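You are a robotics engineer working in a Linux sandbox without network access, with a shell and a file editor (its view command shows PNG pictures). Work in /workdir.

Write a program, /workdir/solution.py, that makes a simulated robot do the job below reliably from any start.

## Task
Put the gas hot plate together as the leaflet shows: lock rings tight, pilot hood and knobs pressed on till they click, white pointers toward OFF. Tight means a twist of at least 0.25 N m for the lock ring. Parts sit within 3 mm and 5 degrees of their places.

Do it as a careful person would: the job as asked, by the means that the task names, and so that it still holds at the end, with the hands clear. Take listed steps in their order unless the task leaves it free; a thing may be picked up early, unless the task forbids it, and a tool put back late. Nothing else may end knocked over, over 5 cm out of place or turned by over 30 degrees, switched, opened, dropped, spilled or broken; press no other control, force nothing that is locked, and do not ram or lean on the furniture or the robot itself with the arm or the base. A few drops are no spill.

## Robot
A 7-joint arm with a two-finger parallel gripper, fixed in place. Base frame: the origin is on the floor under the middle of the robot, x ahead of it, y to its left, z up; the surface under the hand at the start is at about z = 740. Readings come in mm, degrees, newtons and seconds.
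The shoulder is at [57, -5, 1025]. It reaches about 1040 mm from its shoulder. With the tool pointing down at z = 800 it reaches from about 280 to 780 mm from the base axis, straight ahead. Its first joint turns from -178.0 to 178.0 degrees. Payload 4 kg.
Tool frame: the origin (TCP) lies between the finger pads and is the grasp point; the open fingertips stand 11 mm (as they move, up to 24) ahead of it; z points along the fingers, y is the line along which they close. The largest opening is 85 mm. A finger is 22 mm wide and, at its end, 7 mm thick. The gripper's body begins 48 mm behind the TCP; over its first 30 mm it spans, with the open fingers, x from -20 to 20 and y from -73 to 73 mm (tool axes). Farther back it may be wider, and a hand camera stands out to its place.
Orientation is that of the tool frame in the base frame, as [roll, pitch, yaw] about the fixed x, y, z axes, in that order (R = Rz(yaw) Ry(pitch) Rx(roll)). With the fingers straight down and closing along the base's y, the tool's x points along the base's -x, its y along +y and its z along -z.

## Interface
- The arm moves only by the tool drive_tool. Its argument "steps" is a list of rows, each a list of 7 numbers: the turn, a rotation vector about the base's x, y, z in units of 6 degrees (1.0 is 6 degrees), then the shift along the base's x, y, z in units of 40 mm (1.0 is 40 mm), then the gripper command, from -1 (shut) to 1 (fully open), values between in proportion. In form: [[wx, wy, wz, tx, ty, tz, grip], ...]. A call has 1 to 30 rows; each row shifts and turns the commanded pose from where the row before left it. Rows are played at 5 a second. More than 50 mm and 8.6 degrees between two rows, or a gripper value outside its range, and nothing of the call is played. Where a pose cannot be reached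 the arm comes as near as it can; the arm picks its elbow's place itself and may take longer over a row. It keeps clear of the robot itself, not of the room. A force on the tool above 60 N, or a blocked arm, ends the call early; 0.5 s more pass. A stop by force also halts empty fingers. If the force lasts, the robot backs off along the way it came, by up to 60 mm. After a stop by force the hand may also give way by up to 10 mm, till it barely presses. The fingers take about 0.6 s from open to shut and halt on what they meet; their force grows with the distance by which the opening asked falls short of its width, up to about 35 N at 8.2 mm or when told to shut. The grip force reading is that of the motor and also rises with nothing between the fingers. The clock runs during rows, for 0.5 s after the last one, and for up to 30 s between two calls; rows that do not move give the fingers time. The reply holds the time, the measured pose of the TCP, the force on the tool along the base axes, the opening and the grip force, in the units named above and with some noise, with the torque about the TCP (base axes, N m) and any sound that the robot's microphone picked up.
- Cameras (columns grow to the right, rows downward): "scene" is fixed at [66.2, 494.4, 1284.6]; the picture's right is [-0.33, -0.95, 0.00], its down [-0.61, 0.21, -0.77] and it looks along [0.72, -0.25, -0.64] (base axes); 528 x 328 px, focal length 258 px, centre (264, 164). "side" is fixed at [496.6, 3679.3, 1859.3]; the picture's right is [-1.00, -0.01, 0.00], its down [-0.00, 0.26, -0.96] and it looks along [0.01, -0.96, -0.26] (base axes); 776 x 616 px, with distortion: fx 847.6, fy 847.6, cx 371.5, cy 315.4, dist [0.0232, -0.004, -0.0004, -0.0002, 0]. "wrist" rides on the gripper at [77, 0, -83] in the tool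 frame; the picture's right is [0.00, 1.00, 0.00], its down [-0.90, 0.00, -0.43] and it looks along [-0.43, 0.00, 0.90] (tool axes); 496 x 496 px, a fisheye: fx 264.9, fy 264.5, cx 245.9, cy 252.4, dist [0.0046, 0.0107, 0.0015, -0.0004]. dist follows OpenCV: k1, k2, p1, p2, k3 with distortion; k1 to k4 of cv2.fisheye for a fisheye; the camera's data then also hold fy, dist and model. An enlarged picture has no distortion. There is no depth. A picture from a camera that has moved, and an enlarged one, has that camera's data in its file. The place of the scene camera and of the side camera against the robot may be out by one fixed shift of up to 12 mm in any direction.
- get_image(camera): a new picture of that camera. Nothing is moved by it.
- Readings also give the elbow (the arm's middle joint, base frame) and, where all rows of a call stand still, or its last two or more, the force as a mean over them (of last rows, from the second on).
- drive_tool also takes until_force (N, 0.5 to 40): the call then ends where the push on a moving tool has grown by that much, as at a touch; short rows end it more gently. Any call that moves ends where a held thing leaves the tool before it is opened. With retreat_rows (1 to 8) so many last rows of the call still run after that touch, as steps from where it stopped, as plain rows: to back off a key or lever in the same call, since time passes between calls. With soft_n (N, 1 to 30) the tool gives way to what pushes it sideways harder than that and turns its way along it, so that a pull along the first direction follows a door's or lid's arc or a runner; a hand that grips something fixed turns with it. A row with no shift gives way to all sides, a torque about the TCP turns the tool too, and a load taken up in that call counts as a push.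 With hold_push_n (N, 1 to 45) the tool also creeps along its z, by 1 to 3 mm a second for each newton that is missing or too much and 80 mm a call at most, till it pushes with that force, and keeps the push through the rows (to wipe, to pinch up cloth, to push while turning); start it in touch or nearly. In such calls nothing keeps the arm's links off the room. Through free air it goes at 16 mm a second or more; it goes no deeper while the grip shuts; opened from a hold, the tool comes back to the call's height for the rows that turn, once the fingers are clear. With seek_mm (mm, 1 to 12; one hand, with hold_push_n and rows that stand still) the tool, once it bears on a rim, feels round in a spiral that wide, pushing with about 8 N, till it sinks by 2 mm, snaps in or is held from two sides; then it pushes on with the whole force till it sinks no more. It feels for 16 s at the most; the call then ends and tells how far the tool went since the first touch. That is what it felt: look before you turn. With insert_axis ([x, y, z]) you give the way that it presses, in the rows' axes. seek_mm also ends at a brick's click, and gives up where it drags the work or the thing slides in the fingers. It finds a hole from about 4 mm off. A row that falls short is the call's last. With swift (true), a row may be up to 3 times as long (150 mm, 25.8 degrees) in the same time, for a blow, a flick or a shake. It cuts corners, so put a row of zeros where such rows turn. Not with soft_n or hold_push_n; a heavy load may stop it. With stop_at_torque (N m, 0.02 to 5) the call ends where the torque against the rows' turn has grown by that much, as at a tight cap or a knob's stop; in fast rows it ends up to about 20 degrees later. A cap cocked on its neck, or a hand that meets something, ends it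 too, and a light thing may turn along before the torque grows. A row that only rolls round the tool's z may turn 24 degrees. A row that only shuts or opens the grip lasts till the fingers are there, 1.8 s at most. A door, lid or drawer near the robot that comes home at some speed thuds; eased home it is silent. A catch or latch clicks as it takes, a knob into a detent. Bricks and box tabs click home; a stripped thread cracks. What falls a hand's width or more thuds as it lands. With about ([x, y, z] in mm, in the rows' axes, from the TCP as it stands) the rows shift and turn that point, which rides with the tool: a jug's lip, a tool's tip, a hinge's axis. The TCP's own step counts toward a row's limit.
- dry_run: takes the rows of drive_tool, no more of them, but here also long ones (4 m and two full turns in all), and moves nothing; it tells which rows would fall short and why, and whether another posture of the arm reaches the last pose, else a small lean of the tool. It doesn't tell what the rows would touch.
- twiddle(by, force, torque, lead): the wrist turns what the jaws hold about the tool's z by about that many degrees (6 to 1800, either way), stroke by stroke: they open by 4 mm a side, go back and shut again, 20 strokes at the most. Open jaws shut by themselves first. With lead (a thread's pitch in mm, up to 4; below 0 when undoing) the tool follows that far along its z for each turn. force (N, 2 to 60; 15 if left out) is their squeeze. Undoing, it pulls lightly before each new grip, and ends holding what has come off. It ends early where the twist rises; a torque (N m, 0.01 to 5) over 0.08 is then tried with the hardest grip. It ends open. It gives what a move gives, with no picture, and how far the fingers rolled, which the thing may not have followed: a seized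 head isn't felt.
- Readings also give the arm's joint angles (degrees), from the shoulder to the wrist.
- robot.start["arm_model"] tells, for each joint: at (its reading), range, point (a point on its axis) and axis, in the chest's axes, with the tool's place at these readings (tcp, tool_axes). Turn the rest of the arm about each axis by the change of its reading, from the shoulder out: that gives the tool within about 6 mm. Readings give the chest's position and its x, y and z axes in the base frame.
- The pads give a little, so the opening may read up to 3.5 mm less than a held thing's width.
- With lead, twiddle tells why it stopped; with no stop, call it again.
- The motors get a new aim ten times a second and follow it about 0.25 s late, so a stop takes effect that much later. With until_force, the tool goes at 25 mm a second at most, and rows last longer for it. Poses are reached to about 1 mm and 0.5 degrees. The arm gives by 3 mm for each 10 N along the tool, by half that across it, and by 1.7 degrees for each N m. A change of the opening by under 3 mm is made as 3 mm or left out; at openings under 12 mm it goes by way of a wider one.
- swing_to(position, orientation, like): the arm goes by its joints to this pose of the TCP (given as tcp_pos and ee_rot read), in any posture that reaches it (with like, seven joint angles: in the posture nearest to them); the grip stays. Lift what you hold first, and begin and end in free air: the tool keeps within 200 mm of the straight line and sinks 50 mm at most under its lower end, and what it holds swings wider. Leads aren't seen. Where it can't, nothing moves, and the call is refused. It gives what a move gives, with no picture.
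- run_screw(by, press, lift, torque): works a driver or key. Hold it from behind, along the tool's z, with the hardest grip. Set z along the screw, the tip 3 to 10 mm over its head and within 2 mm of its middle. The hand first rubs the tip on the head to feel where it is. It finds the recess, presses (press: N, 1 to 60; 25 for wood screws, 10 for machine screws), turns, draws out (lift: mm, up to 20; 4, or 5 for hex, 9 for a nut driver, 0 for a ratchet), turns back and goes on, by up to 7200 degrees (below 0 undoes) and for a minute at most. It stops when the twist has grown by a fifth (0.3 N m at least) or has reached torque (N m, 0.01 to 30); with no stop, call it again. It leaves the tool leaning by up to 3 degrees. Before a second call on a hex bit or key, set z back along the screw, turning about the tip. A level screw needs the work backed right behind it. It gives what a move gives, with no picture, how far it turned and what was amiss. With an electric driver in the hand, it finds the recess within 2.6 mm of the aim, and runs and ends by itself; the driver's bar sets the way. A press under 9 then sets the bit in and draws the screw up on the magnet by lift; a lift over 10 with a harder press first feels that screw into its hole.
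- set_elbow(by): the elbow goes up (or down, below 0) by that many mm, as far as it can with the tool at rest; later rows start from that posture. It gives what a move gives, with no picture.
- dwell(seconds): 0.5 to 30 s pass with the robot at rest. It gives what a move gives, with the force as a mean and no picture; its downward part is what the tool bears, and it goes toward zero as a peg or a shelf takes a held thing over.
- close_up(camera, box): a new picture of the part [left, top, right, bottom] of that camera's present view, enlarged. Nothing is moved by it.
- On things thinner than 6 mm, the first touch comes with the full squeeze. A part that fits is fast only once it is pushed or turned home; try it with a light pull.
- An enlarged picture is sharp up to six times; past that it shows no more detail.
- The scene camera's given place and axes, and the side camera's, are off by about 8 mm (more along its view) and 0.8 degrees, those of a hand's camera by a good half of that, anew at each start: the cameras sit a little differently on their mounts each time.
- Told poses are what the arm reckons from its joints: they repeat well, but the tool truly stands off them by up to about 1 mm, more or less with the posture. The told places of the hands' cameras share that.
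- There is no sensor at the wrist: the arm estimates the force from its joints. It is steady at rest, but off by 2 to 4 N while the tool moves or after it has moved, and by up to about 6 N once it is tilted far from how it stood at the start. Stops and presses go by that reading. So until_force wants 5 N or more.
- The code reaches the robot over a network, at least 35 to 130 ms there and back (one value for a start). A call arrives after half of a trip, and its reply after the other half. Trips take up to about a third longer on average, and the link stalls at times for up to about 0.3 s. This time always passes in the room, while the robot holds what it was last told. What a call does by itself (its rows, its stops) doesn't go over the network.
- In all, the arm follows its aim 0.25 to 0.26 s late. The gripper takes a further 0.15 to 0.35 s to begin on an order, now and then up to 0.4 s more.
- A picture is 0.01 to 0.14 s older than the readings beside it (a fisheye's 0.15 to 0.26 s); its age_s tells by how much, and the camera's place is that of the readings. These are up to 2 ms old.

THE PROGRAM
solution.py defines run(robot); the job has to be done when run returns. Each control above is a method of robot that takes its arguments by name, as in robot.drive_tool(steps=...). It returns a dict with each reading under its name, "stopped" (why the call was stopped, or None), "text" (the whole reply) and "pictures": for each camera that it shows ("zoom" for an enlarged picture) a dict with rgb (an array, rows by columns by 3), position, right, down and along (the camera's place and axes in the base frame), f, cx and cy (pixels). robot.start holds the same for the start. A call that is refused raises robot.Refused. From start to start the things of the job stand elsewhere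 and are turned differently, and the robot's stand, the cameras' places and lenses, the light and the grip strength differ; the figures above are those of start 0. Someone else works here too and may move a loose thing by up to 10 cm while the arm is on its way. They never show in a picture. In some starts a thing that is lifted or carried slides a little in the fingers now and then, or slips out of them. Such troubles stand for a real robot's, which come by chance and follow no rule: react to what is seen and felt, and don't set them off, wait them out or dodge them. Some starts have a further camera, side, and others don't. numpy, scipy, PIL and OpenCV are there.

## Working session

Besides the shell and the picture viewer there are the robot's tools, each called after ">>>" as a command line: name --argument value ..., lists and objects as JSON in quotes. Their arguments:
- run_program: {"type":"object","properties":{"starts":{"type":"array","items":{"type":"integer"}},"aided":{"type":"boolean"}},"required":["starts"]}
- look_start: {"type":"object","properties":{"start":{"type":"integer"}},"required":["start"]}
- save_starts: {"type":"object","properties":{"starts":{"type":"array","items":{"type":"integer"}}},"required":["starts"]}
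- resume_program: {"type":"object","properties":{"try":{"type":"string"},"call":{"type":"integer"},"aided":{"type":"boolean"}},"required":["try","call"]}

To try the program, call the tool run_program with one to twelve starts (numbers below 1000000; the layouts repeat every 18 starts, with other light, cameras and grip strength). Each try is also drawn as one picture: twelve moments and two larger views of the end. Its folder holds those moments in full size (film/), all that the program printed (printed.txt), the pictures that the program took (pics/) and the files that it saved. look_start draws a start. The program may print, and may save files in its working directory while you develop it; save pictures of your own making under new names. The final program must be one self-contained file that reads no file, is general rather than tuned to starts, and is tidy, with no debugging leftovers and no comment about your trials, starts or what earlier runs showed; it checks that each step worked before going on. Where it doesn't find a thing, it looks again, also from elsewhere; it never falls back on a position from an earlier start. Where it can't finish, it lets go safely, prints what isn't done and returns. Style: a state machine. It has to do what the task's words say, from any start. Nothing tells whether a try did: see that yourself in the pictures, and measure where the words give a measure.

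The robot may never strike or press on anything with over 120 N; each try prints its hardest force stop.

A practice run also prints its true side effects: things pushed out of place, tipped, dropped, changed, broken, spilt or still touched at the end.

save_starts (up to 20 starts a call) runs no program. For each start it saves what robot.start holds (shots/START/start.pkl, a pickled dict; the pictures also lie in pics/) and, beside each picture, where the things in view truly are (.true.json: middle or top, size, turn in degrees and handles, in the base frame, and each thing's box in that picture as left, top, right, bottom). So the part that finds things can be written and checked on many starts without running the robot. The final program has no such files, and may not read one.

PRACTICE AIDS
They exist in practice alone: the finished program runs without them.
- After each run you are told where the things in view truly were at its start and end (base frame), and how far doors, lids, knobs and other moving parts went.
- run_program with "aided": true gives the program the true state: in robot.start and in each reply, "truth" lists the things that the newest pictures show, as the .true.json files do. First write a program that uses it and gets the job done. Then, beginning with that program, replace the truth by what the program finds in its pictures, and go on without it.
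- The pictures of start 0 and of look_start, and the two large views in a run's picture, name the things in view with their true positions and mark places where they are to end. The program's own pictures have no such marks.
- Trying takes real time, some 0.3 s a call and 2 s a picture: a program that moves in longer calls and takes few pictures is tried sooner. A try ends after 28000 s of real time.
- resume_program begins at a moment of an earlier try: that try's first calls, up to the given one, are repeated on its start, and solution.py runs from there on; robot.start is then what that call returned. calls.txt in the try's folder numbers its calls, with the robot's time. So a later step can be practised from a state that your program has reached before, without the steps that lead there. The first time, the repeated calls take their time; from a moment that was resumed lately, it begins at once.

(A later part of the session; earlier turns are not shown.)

```bash
cd /workdir; cat src/h_job.py
```

```text
# ---------------------------------------------------------------- the job

TABLE = 740.0                 # as the task tells it; the plate's top is then felt
HOVER = 45.0
TOUCH = 8.0                   # N
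RING_PITCH = 1.5
THREAD_START = 2.5            # a ring that sinks nearer than this to its seat has not met the thread
MOST_FASTENINGS, MOST_TROUBLES, MOST_SURVEYS, MOST_STATES = 3, 24, 6, 260
PECKS = [rot_z(137.5 * count)[:, 0] * 0.55 * np.sqrt(count) for count in range(20)]


class State(Enum):
    FIND_PLATE = auto()
    CALIBRATE = auto()
    SURVEY = auto()
    CHOOSE = auto()
    LOCATE = auto()
    PICK = auto()
    TOW = auto()
    SET_ASIDE = auto()
    SEAT = auto()
    PRESS = auto()
    TIGHTEN = auto()
    CHECK = auto()
    RECOVER = auto()
    SEEK = auto()
    FINISH = auto()


class Job:
    """The state machine: each state is the method of its name, and returns the next state."""

    def __init__(self, robot):
        self.arm = Arm(robot)
        self.reach = self.arm.reach
        self.steps = leaflet_steps()
        self.rough_plate = self.scene = self.planner = None
        self.part = self.plan = None
        self.target = None        # the pose that the present step's part is to end in
        self.part_look = self.plate_look = None   # the aims and pictures that show what a slip has changed
        self.suspects = []        # where a lost part may be
        self.disturbed = set()    # kinds of which one may lie in any way
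        self.fastenings = None    # tries that are left to make the part fast, once it is on its socket
        self.fast = False
        self.unsure = []          # fitted parts that neither clicked nor came tight
        self.surveys = 0

    def run(self):
        state, troubles = State.FIND_PLATE, 0
        for _ in range(MOST_STATES):
            if state is State.FINISH or troubles >= MOST_TROUBLES:
                break
            try:
                state = getattr(self, state.name.lower())()
            except (Trouble, ValueError) as trouble:
                print(f"{state.name}: {trouble}")
                state, troubles = State.RECOVER, troubles + 1
        self.finish()

    @property
    def step(self):
        return self.steps[0]

    @property
    def socket(self):
        return Thing(self.step.socket, self.scene.plate @ Pose(self.step.place))

    # ------------------------------------------------------------ ways and looks

    def within_reach(self, tool):
        return self.reach.drawn_in(tool, 4 if self.arm.hold is None else 20)

    def travel(self, goal):
        """Up, across and down to a pose."""
        arm = self.arm
        load = np.empty((0, 3)) if arm.hold is None else arm.hold @ self.part.kind.skin
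        way = self.planner.crossing(arm.polar, goal, max(arm.asked, arm.opening), load)
        if length(way[0].p - arm.aim.p) > 10:
            arm.move(way[0])
        arm.follow(way, 22 if len(load) else 32)
        if length(goal.p - arm.aim.p) > 0.1:
            arm.move(goal)

    def rise(self, height=HOVER, way=UP):
        """Lifts the hand; a last joint that is wound up rolls back on the way."""
        arm = self.arm
        if arm.aim.p[2] < TABLE + 260:
            arm.follow([self.within_reach(arm.aim.shifted(far * way) @ Pose(R=rot_z(0.3 * far * arm.winding)))
                        for far in (6, height)], 12)

    def withdraw(self):
        """Takes the hand up and back toward the robot, into the plain posture."""
        azimuth = self.reach.azimuth(self.scene.plate.p)
        goal = Pose(self.reach.point(azimuth, 420, self.scene.table + 280), tool_axes(azimuth))
        if self.arm.contorted:
            self.rise(goal.p[2] - self.arm.aim.p[2])
            self.arm.swing(goal)
        else:
            self.travel(goal)

    def overlook(self, point, distance, unlike=None):
        """Goes, with open jaws, where the camera looks down on the point; if a view is given, from another side."""
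        arm, azimuth, tools = self.arm, self.reach.azimuth(point), []
        if self.scene.plate_distance(point) < 0:
            point = np.array([*point[:2], max(point[2], self.scene.plate.p[2])])
        for swing, lean, roll in product((0, -50, 50), range(10, 65, 5), (0, -40, 40)):
            tool = arm.aimed_at(point, distance, tool_axes(azimuth + swing, lean) @ rot_z(roll))
            eye = tool @ arm.mount.p
            if (not blocked([self.scene.body], [point], eye).any()
                    and (unlike is None or angle_between(eye - point, unlike.camera.p - point) > 30)):
                tools.append(tool)
        _, best = self.planner.easiest(tools, OPEN)
        if best is None:
            raise Trouble("there is no pose to look from")
        arm.asked = OPEN
        self.travel(tools[best])

    def scan(self):
        """Takes in a new picture of the loose parts; returns it with the aim from which it was taken."""
        view = self.arm.look()
        self.scene.update(view, list(dict.fromkeys(step.kind for step in self.steps)))
        return self.arm.aim, view

    def overview(self):
        """Scans from where the plate's top shows clear of the fingers."""
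        middle = self.scene.plate @ [0, -20, 0]
        self.overlook(middle - 40 * rot_z(self.reach.azimuth(middle))[:, 0], 270)
        if self.arm.contorted:
            self.arm.swing(self.arm.aim)
        return self.scan()

    def close_view(self, *things, margin=9.0):
        view = self.arm.zoom(np.vstack([thing.skin[::5] for thing in things]), margin)
        return view.behind([self.scene.body, *self.scene.fitted])

    def held(self):
        return Thing(self.part.kind, self.arm.tool @ self.arm.hold)

    def refit_hold(self, view):
        """Measures how the part sits in the fingers; where that has changed much, chooses its target anew."""
        arm, plan, expected = self.arm, self.plan, self.held().pose
        fit = fit_held(view, self.part.kind, arm.hold)
        hold, target = arm.tool.inverse() @ fit.pose, plan.target
        if length(fit.pose.turn_to(expected)) > 6 or length(fit.pose.p - expected.p) > 4:
            _, target = self.planner.putting(hold, plan.grip.width + SPARE, plan.targets)
        if fit.support > 0.5:
            arm.hold = hold
        if fit.support <= 0.5 or target is None:
            self.planner.failed.append(self.part.pose @ plan.hold.inverse())
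            raise Trouble(f"the {self.part.kind.name} does not sit well in the fingers")
        plan.target = target

    def let_go(self):
        self.part.pose = self.held().pose
        self.arm.hold = None
        self.arm.grip(self.arm.opening + SPARE)

    def leave(self):
        self.let_go()
        self.scene.loose.append(self.part)
        self.rise(HOVER, -self.arm.aim.R[:, 2] if self.plan.purpose is Purpose.TOW else UP)

    def put_down(self, depth):
        """Lowers the part till it touches, and leaves it there; a touch above the table has to be felt twice."""
        goal = self.arm.aim.shifted(-depth * UP)
        if self.arm.feel(goal, 2, 5) and self.held().skin[:, 2].min() > self.scene.table + 6:
            self.arm.feel(goal, 2, TOUCH)
        self.leave()

    def seated(self, pose, slack=0.0):
        """Whether this is the pose of the present step's part on its place, or up to `slack` above it."""
        step, plate = self.step, self.scene.plate
        turn = 0 if step.turns is ALL_ROUND else abs(wrap(pose.yaw - plate.yaw, 360 / len(step.turns)))
        offset = plate.local(pose @ step.kind.middle) - step.place - step.seat * UP - step.kind.middle
        return length(offset - np.clip(offset[2], 0, slack) * UP) < 3 and max(pose.tilt, turn) < 5

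    def complete_step(self, look):
        self.scene.fitted.append(Thing(self.steps.pop(0).kind, self.target))
        self.plate_look, self.fastenings, self.fast = look, None, False
        return State.CHOOSE

    # ------------------------------------------------------------ finding things

    def find_plate(self):
        start = self.reach.azimuth(self.arm.tool.p) / 2
        for radius, azimuth in product((500, 570), sorted(range(-90, 91, 30), key=lambda a: abs(a - start))):
            self.arm.swing(Pose(self.reach.point(azimuth, radius, TABLE + 290), tool_axes(azimuth, 15)))
            self.rough_plate = find_plate(self.arm.look(), TABLE + PLATE_HEIGHT)
            if self.rough_plate:
                return State.CALIBRATE
        print("The hot plate was not found.")
        return State.FINISH

    def calibrate(self):
        """Measures the camera's mount and the plate's pose from several sides, and feels the plate's top."""
        arm, azimuth, views = self.arm, self.reach.azimuth(self.rough_plate.p), []
        for roll, lean, distance in (-120, 0, 215), (-60, 15, 240), (0, 0, 200), (60, 15, 240), (120, 0, 215):
            arm.arc(arm.aimed_at(self.rough_plate.p, distance, tool_axes(azimuth, lean) @ rot_z(roll)))
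            views.append(arm.look())
        _, plate = calibrate(views, self.rough_plate, arm.mount, 0.05)
        arm.asked = 20
        touch = Pose(plate.p + rot_z(azimuth) @ [-45, 0, tip_reach(arm.asked)], tool_axes(azimuth))
        arm.arc(touch.shifted(60 * UP))
        arm.move(touch.shifted(14 * UP))
        if not arm.feel(touch.shifted(-14 * UP), 2, 6):
            raise Trouble("the plate's top was not felt")
        plate.p[2] = arm.tool.p[2] - tip_reach(arm.opening)
        self.rise(60)
        arm.mount, plate = calibrate(views, plate, arm.mount, 1)
        plate = face_plate(views, plate)
        self.scene = Scene(plate, Palette(views, plate), self.reach.shoulder)
        self.planner = Planner(self.scene, self.reach)
        return State.SURVEY

    def survey(self):
        """Looks over the table till all parts are known; further from elsewhere if the next one is not."""
        scene, needed = self.scene, Counter(step.kind for step in self.steps)
        self.surveys += 1
        scene.mistaken.clear()
        self.plate_look = self.plate_look or self.overview()
        self.arm.asked = OPEN
        for rounds in ([(520, 280, 15, range(-44, 45, 22)), (680, 320, 32, range(44, -45, -22))],
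                       [(430, 260, 10, range(-75, 76, 30)), (620, 250, 22, range(77, -78, -22))],
                       [(370, 250, 0, range(-60, 61, 30)), (780, 330, 42, (66, 50, 34, -34, -50, -66))]):
            for radius, height, lean, offsets in rounds:
                for azimuth in self.reach.azimuth(scene.plate.p) + np.array(offsets):
                    pose = Pose(self.reach.point(azimuth, radius, scene.table + height), tool_axes(azimuth, lean))
                    if self.reach.allows(pose, 12) and np.isfinite(self.planner.crowding(pose, OPEN)):
                        self.travel(pose)
                        self.scan()
                    if not needed - Counter(thing.kind for thing in scene.loose if thing.score > 0.68):
                        return State.CHOOSE
            if scene.of_kind(self.step.kind) and self.surveys < 3:
                break
        return State.CHOOSE

    def choose(self):
        if not self.steps:
            return State.FINISH
        if self.suspects:
            self.part = self.suspects.pop(0)
            return State.LOCATE
        place = self.scene.plate @ self.step.place

        def merit(thing):
            alone = not any(overlap(thing, other) for other in self.scene.loose if other is not thing)
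            return (thing.doubt == 0, alone, min(thing.score, 0.75), -flat_distance(thing.middle, place))

        self.part = max(self.scene.of_kind(self.step.kind), key=merit, default=None)
        if self.part:
            return State.LOCATE
        if self.surveys < MOST_SURVEYS:
            return State.SURVEY
        print(f"The {self.step.kind.name} was not found.")
        return State.FINISH

    def make_out(self, part):
        """The fit of a part that the camera looks down on; from two sides if it does not lie as it was laid out."""
        scene, kind = self.scene, part.kind
        if kind not in self.disturbed:
            fit = examine(self.close_view(part), part, scene.table)
            if fit.support > 0.55:
                return fit
        seat = scene.plate @ (self.step.place + self.step.seat * UP)
        levels = scene.levels(part) + ([seat[2]] if flat_distance(seat, part.middle) < 30 else [])
        first = self.close_view(part, margin=kind.extent / 2 + 10 + part.doubt)
        likely = sorted(likely_poses(first, part, kind.tilts, levels, kind.extent + part.doubt),
                        key=lambda pose: sunk(kind, pose, scene.plate) > 0.9)
        part = Thing(kind, likely[0])
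        self.overlook(part.middle, 280 if kind.large else 215, first)
        second = self.close_view(part, margin=kind.extent / 2 + 20)
        return examine_tumbled([first, second], kind, likely, levels, scene.plate)

    def locate(self):
        """Looks at the part and its neighbours from close by, and plans how to take it."""
        scene, kind = self.scene, self.part.kind
        self.overlook(self.part.middle, 260 if kind.large else 215)
        self.part_look = self.scan()
        sighting = next((thing for thing in scene.of_kind(kind)
                         if flat_distance(thing.middle, self.part.middle) < 45), None)
        if sighting is None and kind not in self.disturbed:
            return State.CHOOSE
        fit = self.make_out(sighting or self.part)
        if sighting:
            scene.loose.remove(sighting)
        if fit.support < 0.42 or scene.has_fitted(Thing(kind, fit.pose)):
            scene.mistaken += [sighting] if sighting else []
            return State.CHOOSE
        if kind is RING and self.part.pose.tilt > 150 and fit.pose.tilt < 30:
            fit.pose = RING.turned_over(fit.pose)
        self.part, self.suspects = Thing(kind, fit.pose), []
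        if kind is self.step.kind and self.seated(fit.pose, self.step.slack * self.step.needs_fastening):
            self.target = Pose(scene.plate @ (self.step.place + self.step.seat * UP), rot_z(fit.pose.yaw))
            self.fastenings = MOST_FASTENINGS
            return self.fastening() if self.step.needs_fastening else self.complete_step(self.overview())
        scene.enter(self.part)
        step = next(step for step in self.steps if step.kind is kind)
        self.plan = self.planner.plan(self.part, step, step is self.step)
        if self.plan:
            return State.PICK
        self.part = scene.blocker(self.part)
        if self.part is None:
            raise Trouble(f"the {kind.name} lies where the hand cannot take it")
        return State.LOCATE

    def seek(self):
        """Finds where a part has got to, by what has changed since it was taken."""
        scene, kind, hand = self.scene, self.part.kind, self.arm.tool.p
        self.disturbed.add(kind)
        self.rise(60)
        self.fastenings, self.arm.asked = None, OPEN
        found = [Thing(kind, self.part.pose, 0.3, 12), scene.beneath(hand, kind)]
        for aim, before in self.part_look, self.plate_look:
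            self.travel(aim)
            _, now = self.scan()
            found += [scene.suspect(now, pixel, kind, score)
                      for pixel, score in arrivals(before, now, kind, scene.palette, scene.table + 35)]
            found = [thing for thing in found if not scene.gone(now, thing)]
        self.suspects = distinct(found, lambda thing: thing.score)[:4]
        return State.CHOOSE

    # ------------------------------------------------------------ moving a part

    def confirm(self, reach, support):
        """Checks that the part still lies where it was seen, and measures it anew."""
        fit = refit([self.close_view(self.part)], self.part, reach)
        if fit.support < support or flat_distance(fit.pose.p, self.part.pose.p) > 1.5 * reach:
            self.planner.failed.append(self.part.pose @ self.plan.hold.inverse())
            raise Trouble(f"the {self.part.kind.name} is not where it was")
        self.part.pose = fit.pose

    def reach_in(self, goal, way):
        """Brings the open fingers around a part; what they touch twice is in their way."""
        if self.arm.feel(goal, 4, TOUCH):
            self.arm.move(self.arm.aim.shifted(5 * way))
            if self.arm.feel(goal, 2, TOUCH):
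                self.planner.failed.append(goal)
                raise Trouble("the fingers met something")

    def pick(self):
        arm, part, plan = self.arm, self.part, self.plan
        above = self.within_reach((part.pose @ plan.hold.inverse()).shifted(60 * plan.approach))
        if arm.contorted and self.reach.joints(above)[5] < 10:
            self.withdraw()
        arm.asked = plan.grip.width + SPARE
        self.travel(above)
        self.confirm(3, 0.33)
        tool = part.pose @ plan.hold.inverse()
        arm.move(self.within_reach(tool.shifted(30 * plan.approach)))
        self.reach_in(tool, plan.approach)
        self.confirm(2, 0.2)
        arm.grip(0)
        if not max(1.0, plan.grip.width - 4.5) < arm.opening < plan.grip.width + 3.5:
            self.planner.failed.append(tool)
            raise Trouble(f"the jaws closed to {arm.opening:.0f} mm")
        arm.hold = plan.hold
        self.scene.loose.remove(part)
        if plan.purpose is Purpose.TOW:
            return State.TOW
        self.rise(HOVER, plan.approach)
        self.refit_hold(self.close_view(self.held()))
        return State.SEAT if plan.purpose is Purpose.FIT else State.SET_ASIDE

    def tow(self):
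        self.arm.feel(self.plan.target @ self.arm.hold.inverse(), 5, 2 * TOUCH)
        self.leave()
        return State.LOCATE

    def set_aside(self):
        tool = self.plan.target @ self.arm.hold.inverse()
        self.travel(self.within_reach(tool.shifted(HOVER * UP)))
        self.arm.move(tool.shifted(15 * UP))
        self.put_down(19)
        return State.LOCATE if self.part.kind is self.step.kind else State.CHOOSE

    def align(self):
        """From above the socket, measures both it and the held part; returns the part's pose when seated."""
        arm, step, plan, socket = self.arm, self.step, self.plan, self.socket

        def hidden(tool):
            return (blocked([Thing(step.kind, tool @ arm.hold), *self.scene.fitted], socket.skin, tool @ arm.mount.p)
                    | hand_hides(tool.local(socket.skin), arm.mount.p, arm.opening)).sum()

        self.travel(min((self.within_reach((plan.target @ arm.hold.inverse()).shifted(shift))
                         for shift in grid((0, -14, 14), (0, -14, 14), step.entry + 26)), key=hidden))
        view = self.close_view(self.held(), socket)
        self.refit_hold(view)
        view = view.behind([self.held(), *self.scene.fitted])
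        fit = max((refit([view], socket, reach, 0) for reach in (1.5, 3)), key=lambda fit: fit.support)
        return plan.target.shifted((fit.pose.p - socket.pose.p) * [1, 1, 0]) if fit.support > 0.4 else plan.target

    def seat(self):
        """Lowers the part onto its socket; where it bears on a rim, tries again a little to the side."""
        arm, step = self.arm, self.step
        arm.heard = ""
        for count, offset in enumerate(PECKS):
            if count % 5 == 0:
                self.target = self.align()
            tool = (self.target @ arm.hold.inverse()).shifted(offset)
            arm.settle(tool.shifted((step.entry + 3.5) * UP))
            arm.feel(tool.shifted(-3 * UP), 2, TOUCH)
            height = self.held().pose.p[2] - self.target.p[2]
            if step.kind is RING and height < THREAD_START:
                arm.hold, self.part.pose = RING.turned_over(arm.hold), RING.turned_over(self.part.pose)
                raise Trouble("the ring is the wrong way up for its thread")
            if height < step.slack:
                break
            if height > step.entry + 5:
                raise Trouble(f"the {step.kind.name} meets something above its place")
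            arm.move(arm.aim.shifted((tool.p[2] + step.entry + 3 - arm.aim.p[2]) * UP), 8)
        else:
            raise Trouble(f"the {step.kind.name} does not go onto its place")
        if step.clicks:
            arm.push(26)
        self.let_go()
        self.fastenings, self.fast = MOST_FASTENINGS, "snap" in arm.heard and step.clicks
        self.rise()
        return self.fastening()

    # ------------------------------------------------------------ making a part fast

    def fastening(self):
        """What comes next for a part that was let go on its socket."""
        if self.fast or not self.step.needs_fastening or not self.fastenings:
            return State.CHECK
        self.fastenings -= 1
        return State.PRESS if self.step.clicks else State.TIGHTEN

    def press(self):
        """Presses on the part's top with shut fingers."""
        arm, top = self.arm, self.target @ (self.part.kind.top * UP)
        tools = [Pose(top, tool_axes(self.reach.azimuth(top), lean) @ rot_z(roll)) @ Pose(-tip_reach(0) * UP)
                 for lean in range(0, 33, 4) for roll in (0, -45, 45, -90, 90)]
        _, best = self.planner.easiest(tools, 0)
        if best is None:
            raise Trouble("the fitted part is out of reach")
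        arm.asked, arm.heard = 0, ""
        self.travel(self.within_reach(tools[best].shifted(30 * UP)))
        arm.settle(tools[best].shifted(12 * UP))
        if arm.feel(tools[best].shifted(-8 * UP), 2, TOUCH):
            arm.push(38)
        self.fast = "snap" in arm.heard
        self.rise()
        return self.fastening()

    def tighten(self):
        """Screws the ring down with the hand on the post's axis, till the twist rises."""
        arm, target = self.arm, self.target
        tips = np.array([*target.p[:2], max(self.part.pose.p[2] + 1.5, target.p[2] + 2.5)])
        tools = (Pose(tips, tool_axes(self.reach.azimuth(tips), lean)) @ Pose(-tip_reach(2 * RING.radius) * UP)
                 for lean in range(9))
        tool = next((tool for tool in tools if self.reach.allows(tool, 2)), None)
        if tool is None:
            raise Trouble("the post is out of reach")
        arm.asked = 2 * RING.radius + SPARE
        self.travel(self.within_reach(tool.shifted(35 * UP)))
        arm.settle(self.reach.drawn_in(tool.shifted(16 * UP), 0))
        self.reach_in(arm.aim.shifted(tool.p - arm.tool.p), UP)
        arm.heard = ""
        for _ in range(4):
            if arm.call("twiddle", by=720, force=15, torque=0.45 if self.fastenings > 1 else 0.32, lead=RING_PITCH):
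                break
        arm.aim, arm.asked = arm.tool, arm.opening
        self.fast = "rose to the torque" in arm.heard
        self.part.pose = target
        self.rise()
        return self.fastening()

    def shows_seated(self):
        """Whether the part shows on its place; a cap is faint against its bowl, and also has to hide its head."""
        kind = self.step.kind
        part = Thing(kind.with_inner_edges(), self.target)
        views = [self.close_view(part)]
        if kind in CAPS:
            fit = refit(views, part, 3)
            shows = fit.support > 0.15 and refit(views, self.socket, 3).support < 0.55
        else:
            fit = fit_shape(views, part.kind, part.pose, [1.5, 1.5, 2, 3, 3, 4 if kind.symmetry else 0], 3)
            shows = fit.support > 0.3
        return shows and self.seated(side_up(views, kind, fit.pose))

    def check(self):
        """A step is done when its part has clicked or come tight, or else shows on its place."""
        look = self.overview()
        if not (self.fast or self.shows_seated()):
            print(f"The {self.step.kind.name} does not show on its place.")
            return State.SEEK
        if self.step.needs_fastening and not self.fast:
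            self.unsure.append(self.step.kind.name)
        return self.complete_step(look)

    # ------------------------------------------------------------ after a trouble, and the end

    def recover(self):
        """Gets the hand clear; a part that is still held goes back onto the table."""
        arm = self.arm
        arm.rest()
        if arm.lost_hold:
            arm.hold = None
            return State.SEEK
        if arm.hold is None:
            arm.grip(arm.opening + SPARE)
            self.rise()
            if self.scene is None:
                return State.FIND_PLATE
            if arm.contorted:
                self.withdraw()
            return State.CHOOSE if self.fastenings is None else self.fastening()
        self.disturbed.add(self.part.kind)
        if self.plan.purpose in (Purpose.TOW, Purpose.GIVE_BACK):
            self.put_down(250)
            return State.LOCATE
        self.rise(30)
        target = self.planner.free_place(self.held(), arm.hold, arm.opening + SPARE) or self.part.pose
        self.plan = replace(self.plan, target=target, purpose=Purpose.GIVE_BACK)
        return State.SET_ASIDE

    def finish(self):
        """Lets go of what is held, leaves the hand high and drawn back, and tells how the job stands."""
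        try:
            if self.arm.hold is not None:
                self.put_down(250)
            self.rise(20)
            if self.scene:
                self.withdraw()
        except Trouble as trouble:
            print(f"FINISH: {trouble}")
        undone = [f"{name} (on its place, but maybe not fast)" for name in self.unsure]
        undone += [step.kind.name for step in self.steps]
        print("Not done: " + ", ".join(undone) if undone else "The hot plate is put together.")


def run(robot):
    Job(robot).run()
```

```bash
cd /workdir; cat src/f_arm.py; cat src/a_geom.py
```

```text
# ---------------------------------------------------------------- the arm

OPEN = 85.0
FLIP = np.diag([1.0, -1.0, -1.0])


def tool_axes(yaw, lean=0.0):
    """Fingers down with the camera toward `yaw`, then leaned so that they point that way."""
    return rot_z(yaw) @ rot_y(-lean) @ FLIP


class Reach:
    """What the arm can reach with its elbow up."""

    def __init__(self, start):
        model = start["arm_model"]
        chest = Pose(start["chest position"], np.array(start["chest axes"]).T)
        points = chest @ np.array(model["point"])
        self.shoulder = np.array([*points[0, :2], points[1, 2]])
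        self.upper = np.linalg.norm(points[3] - points[1])
        self.fore = np.linalg.norm(points[5] - points[3])
        self.hand = np.linalg.norm(chest @ np.array(model["tcp"]) - points[5])
        self.longest = self.upper + self.fore - 4

    def wrist(self, tool):
        return tool.p - self.hand * tool.R[:, 2] - self.shoulder

    def azimuth(self, point):
        return bearing(point - self.shoulder)

    def point(self, azimuth, radius, height):
        return np.array([*(self.shoulder + rot_z(azimuth) @ [radius, 0, 0])[:2], height])

    def polar(self, tool):
        """The wrist's azimuth and radius, the TCP's height, the lean about two axes, and the roll."""
        wrist = self.wrist(tool)
        axes = rot_z(-bearing(wrist)) @ tool.R
        swing = np.cross(-UP, axes[:, 2])
        lean = swing * angle_between(-UP, axes[:, 2]) / max(np.linalg.norm(swing), 1e-9)
        roll = bearing(rotation(-lean) @ axes[:, 0])
        return np.array([bearing(wrist), np.hypot(*wrist[:2]), tool.p[2], lean[0], lean[1], roll])

    def from_polar(self, values):
        azimuth, radius, height, sideways, inward, roll = values
        axes = rot_z(azimuth) @ rotation([sideways, inward, 0]) @ rot_z(roll) @ FLIP
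        return Pose(self.point(azimuth, radius, height) + self.hand * axes[:, 2] * [1, 1, 0], axes)

    def joints(self, tool):
        """Near joint angles for a pose, good enough to choose a posture by."""
        wrist, polar = self.wrist(tool), self.polar(tool)
        span = min(np.linalg.norm(wrist), self.longest)
        bend = np.degrees(np.arccos(np.clip((span ** 2 - self.upper ** 2 - self.fore ** 2)
                                            / (2 * self.upper * self.fore), -1, 1)))
        lift = angle_between(UP, wrist) - bearing(rot_z(bend) @ [self.fore, 0, 0] + [self.upper, 0, 0])
        return np.array([polar[0], lift, 0, bend, 0, 180 + polar[4] - lift - bend, polar[5]])

    def allows(self, tool, margin=0.0):
        if not 255 < np.linalg.norm(self.wrist(tool)) < self.longest - margin:
            return False
        joints = self.joints(tool)
        return abs(joints[5]) < 108 and abs(joints[6]) < 160 and abs(joints[0]) < 125

    def drawn_in(self, tool, margin):
        """The pose, moved toward the robot as far as it takes to be within reach."""
        wrist = self.wrist(tool)
        excess = np.hypot(*wrist[:2]) - np.sqrt(max((self.longest - margin) ** 2 - wrist[2] ** 2, 0))
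        return tool.shifted(rot_z(bearing(wrist)) @ [-max(excess, 0), 0, 0])


def eased(count):
    """Shares of a way in steps of 1 / count at most, which start and end slowly."""
    speeds = np.r_[1 / 3, 2 / 3, np.ones(max(count - 2, 0)), 2 / 3, 1 / 3] if count > 1 else np.ones(1)
    return np.cumsum(speeds) / speeds.sum()


def pace(start, end, step):
    """How many rows it takes from one pose to another."""
    return max(length(end.p - start.p) / step, length(start.turn_to(end)) / 7, 1e-6)


class Arm:
    """The robot's controls in terms of poses. `aim` is the commanded pose, `tool` the measured one."""

    def __init__(self, robot):
        self.robot, self.reply = robot, robot.start
        self.reach = Reach(robot.start)
        self.aim = self.tool
        self.asked = min(OPEN, self.opening)
        self.mount = NOMINAL_MOUNT
        self.lens = None
        self.still = True
        self.heard = ""
        self.hold = None          # the pose, in the tool frame, of the part that is held

    @property
    def tool(self):
        return Pose(self.reply["tcp_pos"], Rotation.from_euler("xyz", self.reply["ee_rot"], degrees=True).as_matrix())

    @property
    def opening(self):
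        return float(self.reply["width"])

    @property
    def force(self):
        return np.array(self.reply["ft_force"], float)

    @property
    def lost_hold(self):
        return self.hold is not None and self.opening < 1.0

    @property
    def polar(self):
        """The aim in polar terms, with the roll on the side on which the last joint stands."""
        values, last = self.reach.polar(self.aim), self.reply["joint angles"][6]
        return np.r_[values[:5], last + wrap(values[5] - last)]

    @property
    def contorted(self):
        """Whether the upper arm or the forearm is twisted far from the plain posture."""
        return max(abs(self.reply["joint angles"][index]) for index in (2, 4)) > 50

    @property
    def winding(self):
        """The side, 1 or -1, on which the last joint nears its stop in a contorted posture; else 0."""
        last = self.reply["joint angles"][6]
        return np.sign(last) if self.contorted and abs(last) > 140 else 0

    def call(self, control, **arguments):
        try:
            self.reply = getattr(self.robot, control)(**arguments)
        except self.robot.Refused as refusal:
            self.aim = self.tool
            raise Trouble(f"{control} was refused ({refusal})") from refusal
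        self.heard += self.reply["text"]
        self.still = control == "dwell"
        return self.reply["stopped"]

    def play(self, poses, **options):
        """Drives through the poses; returns whether a touch that was asked for ended the move."""
        for first in range(0, len(poses), 30):
            rows, before = [], self.aim
            for pose in poses[first:first + 30]:
                row = [*self.aim.turn_to(pose) / 6, *(pose.p - self.aim.p) / 40, self.asked / 42.5 - 1]
                rows.append([float(value) for value in row])
                self.aim = pose
            stopped = self.call("drive_tool", steps=rows, **options)
            if self.lost_hold or (stopped and "row's line" not in stopped):
                self.aim = self.tool
                raise Trouble("the part has slipped from the fingers" if self.lost_hold else stopped)
            if stopped:
                way = self.aim.p - before.p
                self.aim = before.toward(self.aim, (self.tool.p - before.p) @ way / max(way @ way, 1e-9))
                return True
        return False

    def arrive(self, goal):
        if length(self.tool.p - goal.p) > 5:
            self.rest()
        if length(self.tool.p - goal.p) > 8:
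            self.aim = self.tool
            raise Trouble("the arm fell short")

    def follow(self, way, step):
        """A move through free air along a list of poses."""
        way = [self.aim, *way]
        paces = np.cumsum([0, *(pace(a, b, step) for a, b in zip(way, way[1:]))])
        marks = np.interp(eased(int(paces[-1]) + 1) * paces[-1], paces, range(len(way))) - 1e-9
        self.play([way[int(mark)].toward(way[int(mark) + 1], mark % 1) for mark in marks])
        self.arrive(way[-1])

    def move(self, goal, step=25.0):
        self.follow([goal], step)

    def arc(self, goal):
        """A move through free air around the robot that keeps the last joint off its stops."""
        stations = np.linspace(self.polar, self.reach.polar(goal), 21)
        self.follow([self.reach.drawn_in(self.reach.from_polar(station), 12) for station in stations], 32)

    def feel(self, goal, step, force):
        """A straight move that ends at a touch; returns whether there was one."""
        shares = np.linspace(0, 1, int(pace(self.aim, goal, step)) + 2)[1:]
        return self.play([self.aim.toward(goal, share) for share in shares], until_force=force)

    def settle(self, goal):
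        """A move after which the measured place is corrected across the table."""
        self.move(goal)
        for _ in range(3):
            miss = (goal.p - self.tool.p) * [1, 1, 0]
            if length(miss) > 0.45:
                self.move(self.aim.shifted(0.55 * miss))

    def swing(self, goal):
        """A move by the joints into the plain posture; it needs much free air."""
        euler = Rotation.from_matrix(goal.R).as_euler("xyz", degrees=True)
        self.call("swing_to", position=goal.p.tolist(), orientation=euler.tolist(),
                  like=self.reach.joints(goal).tolist())
        self.aim = goal
        self.arrive(goal)

    def push(self, force):
        """Pushes straight down from a light touch, till something clicks or the force is reached."""
        level = self.aim.p[2]
        while "snap" not in self.heard and self.force[2] < force and level - self.aim.p[2] < 1.3 * force:
            give = 0.15 * (self.force - np.clip(self.force, -5, 5)) * [1, 1, 0]
            depth = np.clip((force - self.force[2]) / 6, 1.4, 2.6)
            self.play([self.aim.shifted(share * (give - depth * UP)) for share in (0.5, 1)])
        self.move(self.aim.shifted((self.tool.p[2] - self.aim.p[2]) * UP), 10)

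    def grip(self, opening):
        self.asked = float(np.clip(opening, 0, OPEN))
        self.play([self.aim])

    def rest(self):
        if not self.still:
            self.call("dwell", seconds=0.5)

    def aimed_at(self, point, distance, axes):
        """The pose with these axes from which the camera sees the point above the fingers."""
        sight = axes @ self.mount.R @ rot_x(9) @ UP
        return Pose(point - distance * sight - axes @ self.mount.p, axes)

    def picture(self, control, name, **arguments):
        reply = getattr(self.robot, control)(camera="wrist", **arguments)
        return View(reply["pictures"][name], self.tool, self.opening, self.mount)

    def look(self):
        self.rest()
        view = self.picture("get_image", "wrist")
        self.lens = view.lens
        return view

    def zoom(self, points, margin):
        """An enlarged picture of the points and what lies within `margin` of them."""
        self.rest()
        local = (self.tool @ self.mount).local(points)
        pixels = self.lens.project(np.vstack([local + margin * side * axis for side in (-1, 1) for axis in np.eye(3)]))
        size = 2 * self.lens.centre.mean()
        low, high = np.clip(pixels.min(0), 0, size - 50), np.clip(pixels.max(0), 40, size - 12)
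        return self.picture("close_up", "zoom", box=[int(v) for v in (*low, *np.maximum(high, low + 30))])


"""Assembles the two-burner gas hot plate in the order of its leaflet.

Lengths are in mm and angles in degrees, in the base frame unless said otherwise.
"""
from collections import Counter
from copy import copy
from dataclasses import dataclass, replace
from enum import Enum, auto
from functools import lru_cache
from itertools import combinations, combinations_with_replacement, product

import cv2
import numpy as np
from scipy.optimize import least_squares
from scipy.spatial.transform import Rotation


class Trouble(Exception):
    """A step did not go as it should; the state machine looks again."""


# ---------------------------------------------------------------- geometry

UP = np.array([0.0, 0.0, 1.0])


def rotation(vector):
    """The matrix of a rotation vector given in degrees."""
    return cv2.Rodrigues(np.radians(np.asarray(vector, float)))[0]


def rot_x(angle):
    return rotation([angle, 0, 0])


def rot_y(angle):
    return rotation([0, angle, 0])


def rot_z(angle):
    return rotation([0, 0, angle])


def turn_vector(matrix):
    return Rotation.from_matrix(matrix).as_rotvec(degrees=True)


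def wrap(angle, period=360.0):
    return (angle + period / 2) % period - period / 2


def ramp(values, zero, one):
    return np.clip((values - zero) / (one - zero), 0, 1)


def bearing(vector):
    return float(np.degrees(np.arctan2(vector[1], vector[0])))


def angle_between(a, b):
    return float(np.degrees(np.arctan2(np.linalg.norm(np.cross(a, b)), np.dot(a, b))))


def length(vector):
    return float(np.linalg.norm(vector))


def flat_distance(a, b):
    return float(np.hypot(a[0] - b[0], a[1] - b[1]))


class Pose:
    """A rigid placement; `pose @ x` applies it to another pose or to points."""

    def __init__(self, p=(0.0, 0.0, 0.0), R=None):
        self.p = np.array(p, float)
        self.R = np.eye(3) if R is None else np.array(R, float)

    def __matmul__(self, other):
        if isinstance(other, Pose):
            return Pose(self.p + self.R @ other.p, self.R @ other.R)
        return np.asarray(other, float) @ self.R.T + self.p

    def inverse(self):
        return Pose(-self.R.T @ self.p, self.R.T)

    def local(self, points):
        return (np.asarray(points, float) - self.p) @ self.R

    def shifted(self, shift):
        return Pose(self.p + shift, self.R)

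    def turned(self, matrix, pivot):
        return Pose(pivot + matrix @ (self.p - pivot), matrix @ self.R)

    def turn_to(self, other):
        return turn_vector(other.R @ self.R.T)

    def toward(self, other, share):
        return Pose(self.p + share * (other.p - self.p), rotation(share * self.turn_to(other)) @ self.R)

    @property
    def yaw(self):
        return bearing(self.R[:, 0])

    @property
    def tilt(self):
        return angle_between(self.R[:, 2], UP)


def slab(start, way, low, high):
    """Where segments (0 at their start, 1 at their end) enter and leave a slab."""
    way = np.where(np.abs(way) < 1e-9, 1e-9, way)
    first, second = (low - start) / way, (high - start) / way
    return np.minimum(first, second), np.maximum(first, second)


def line_points(a, b, spacing):
    a, b = np.asarray(a, float), np.asarray(b, float)
    count = max(1, int(length(b - a) / spacing))
    points = a + np.outer((np.arange(count) + 0.5) / count, b - a)
    return points, np.tile((b - a) / length(b - a), (count, 1))


class Tube:
    """An upright cylinder, hollow if it has a bore."""

    def __init__(self, radius, bottom, top, bore=0.0, at=(0.0, 0.0)):
        self.radius, self.bottom, self.top, self.bore = radius, bottom, top, bore
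        self.at = np.array(at, float)

    def crossed(self, start, way, grow):
        enter, leave = slab(start[:, 2], way[:, 2], self.bottom - grow, self.top + grow)
        enter, leave = np.maximum(enter, 0), np.minimum(leave, 1)
        a, d = start[:, :2] - self.at, way[:, :2]
        closest = np.clip(-(a * d).sum(1) / np.maximum((d * d).sum(1), 1e-9), enter, leave)
        radii = [np.linalg.norm(a + d * t[:, None], axis=1) for t in (closest, enter, leave)]
        return ((enter < leave) & (radii[0] < self.radius + grow)
                & (np.maximum(radii[1], radii[2]) > self.bore - grow if self.bore else True))

    def distance(self, points):
        radial = np.linalg.norm(points[..., :2] - self.at, axis=-1)
        across = radial - self.radius
        if self.bore:
            across = np.maximum(across, self.bore - radial)
        along = np.maximum(self.bottom - points[..., 2], points[..., 2] - self.top)
        return (np.hypot(np.maximum(across, 0), np.maximum(along, 0))
                + np.minimum(np.maximum(across, along), 0))

    def circle(self, radius, z, spacing):
        a = np.linspace(0, 2 * np.pi, max(12, int(2 * np.pi * radius / spacing)), endpoint=False)
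        return (np.c_[self.at + radius * np.c_[np.cos(a), np.sin(a)], np.full(len(a), z)],
                np.c_[-np.sin(a), np.cos(a), 0 * a])

    def edges(self, eye, spacing):
        curves = [self.circle(r, z, spacing) for r in (self.radius, self.bore) if r
                  for z in (self.bottom, self.top)]
        way = eye[:2] - self.at
        if np.linalg.norm(way) > self.radius:
            half = np.arccos(self.radius / np.linalg.norm(way))
            for a in np.radians(bearing(way)) + np.array([-half, half]):
                xy = self.at + self.radius * np.array([np.cos(a), np.sin(a)])
                curves.append(line_points([*xy, self.bottom], [*xy, self.top], spacing))
        return curves

    def skin(self, spacing):
        heights = np.linspace(self.bottom, self.top, 2 + int((self.top - self.bottom) / spacing))
        return np.vstack([self.circle(self.radius, z, spacing)[0] for z in heights])


class Box:
    """A block given by its ranges along the three axes."""

    def __init__(self, xs, ys, zs):
        self.low, self.high = np.sort(np.array([xs, ys, zs], float), axis=1).T

    def crossed(self, start, way, grow):
        enter, leave = slab(start, way, self.low - grow, self.high + grow)
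        return np.maximum(enter.max(1), 0) < np.minimum(leave.min(1), 1)

    def distance(self, points):
        beyond = np.maximum(self.low - points, points - self.high)
        return np.linalg.norm(np.maximum(beyond, 0), axis=-1) + np.minimum(beyond.max(-1), 0)

    def edges(self, eye, spacing):
        corners = np.array([np.where(pick, self.high, self.low) for pick in np.ndindex(2, 2, 2)])
        return [line_points(a, b, spacing) for a, b in combinations(corners, 2) if (a != b).sum() == 1]

    def skin(self, spacing):
        ticks = [np.linspace(a, b, 2 + int((b - a) / spacing)) for a, b in zip(self.low, self.high)]
        points = np.stack(np.meshgrid(*ticks), -1).reshape(-1, 3)
        return points[self.distance(points) > -1e-6]


class Mark:
    """A rectangle painted on a part, about the origin of its own frame."""

    def __init__(self, frame, wide, long):
        self.corners = frame @ (np.array([[1, 1, 0], [-1, 1, 0], [-1, -1, 0], [1, -1, 0]]) * [wide, long, 0] / 2)

    def edges(self, eye, spacing):
        return [line_points(a, b, spacing / 2) for a, b in zip(self.corners, np.roll(self.corners, 1, 0))]


def crossed(solids, start, end, grow=0.0):
    """Which of the segments from `start` to `end` pass through any of the solids."""
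    start, end = np.broadcast_arrays(start, end)
    return np.any([solid.crossed(start, end - start, grow) for solid in solids], axis=0)


def clearance(solids, points):
    return np.min([solid.distance(points) for solid in solids], axis=0)
```

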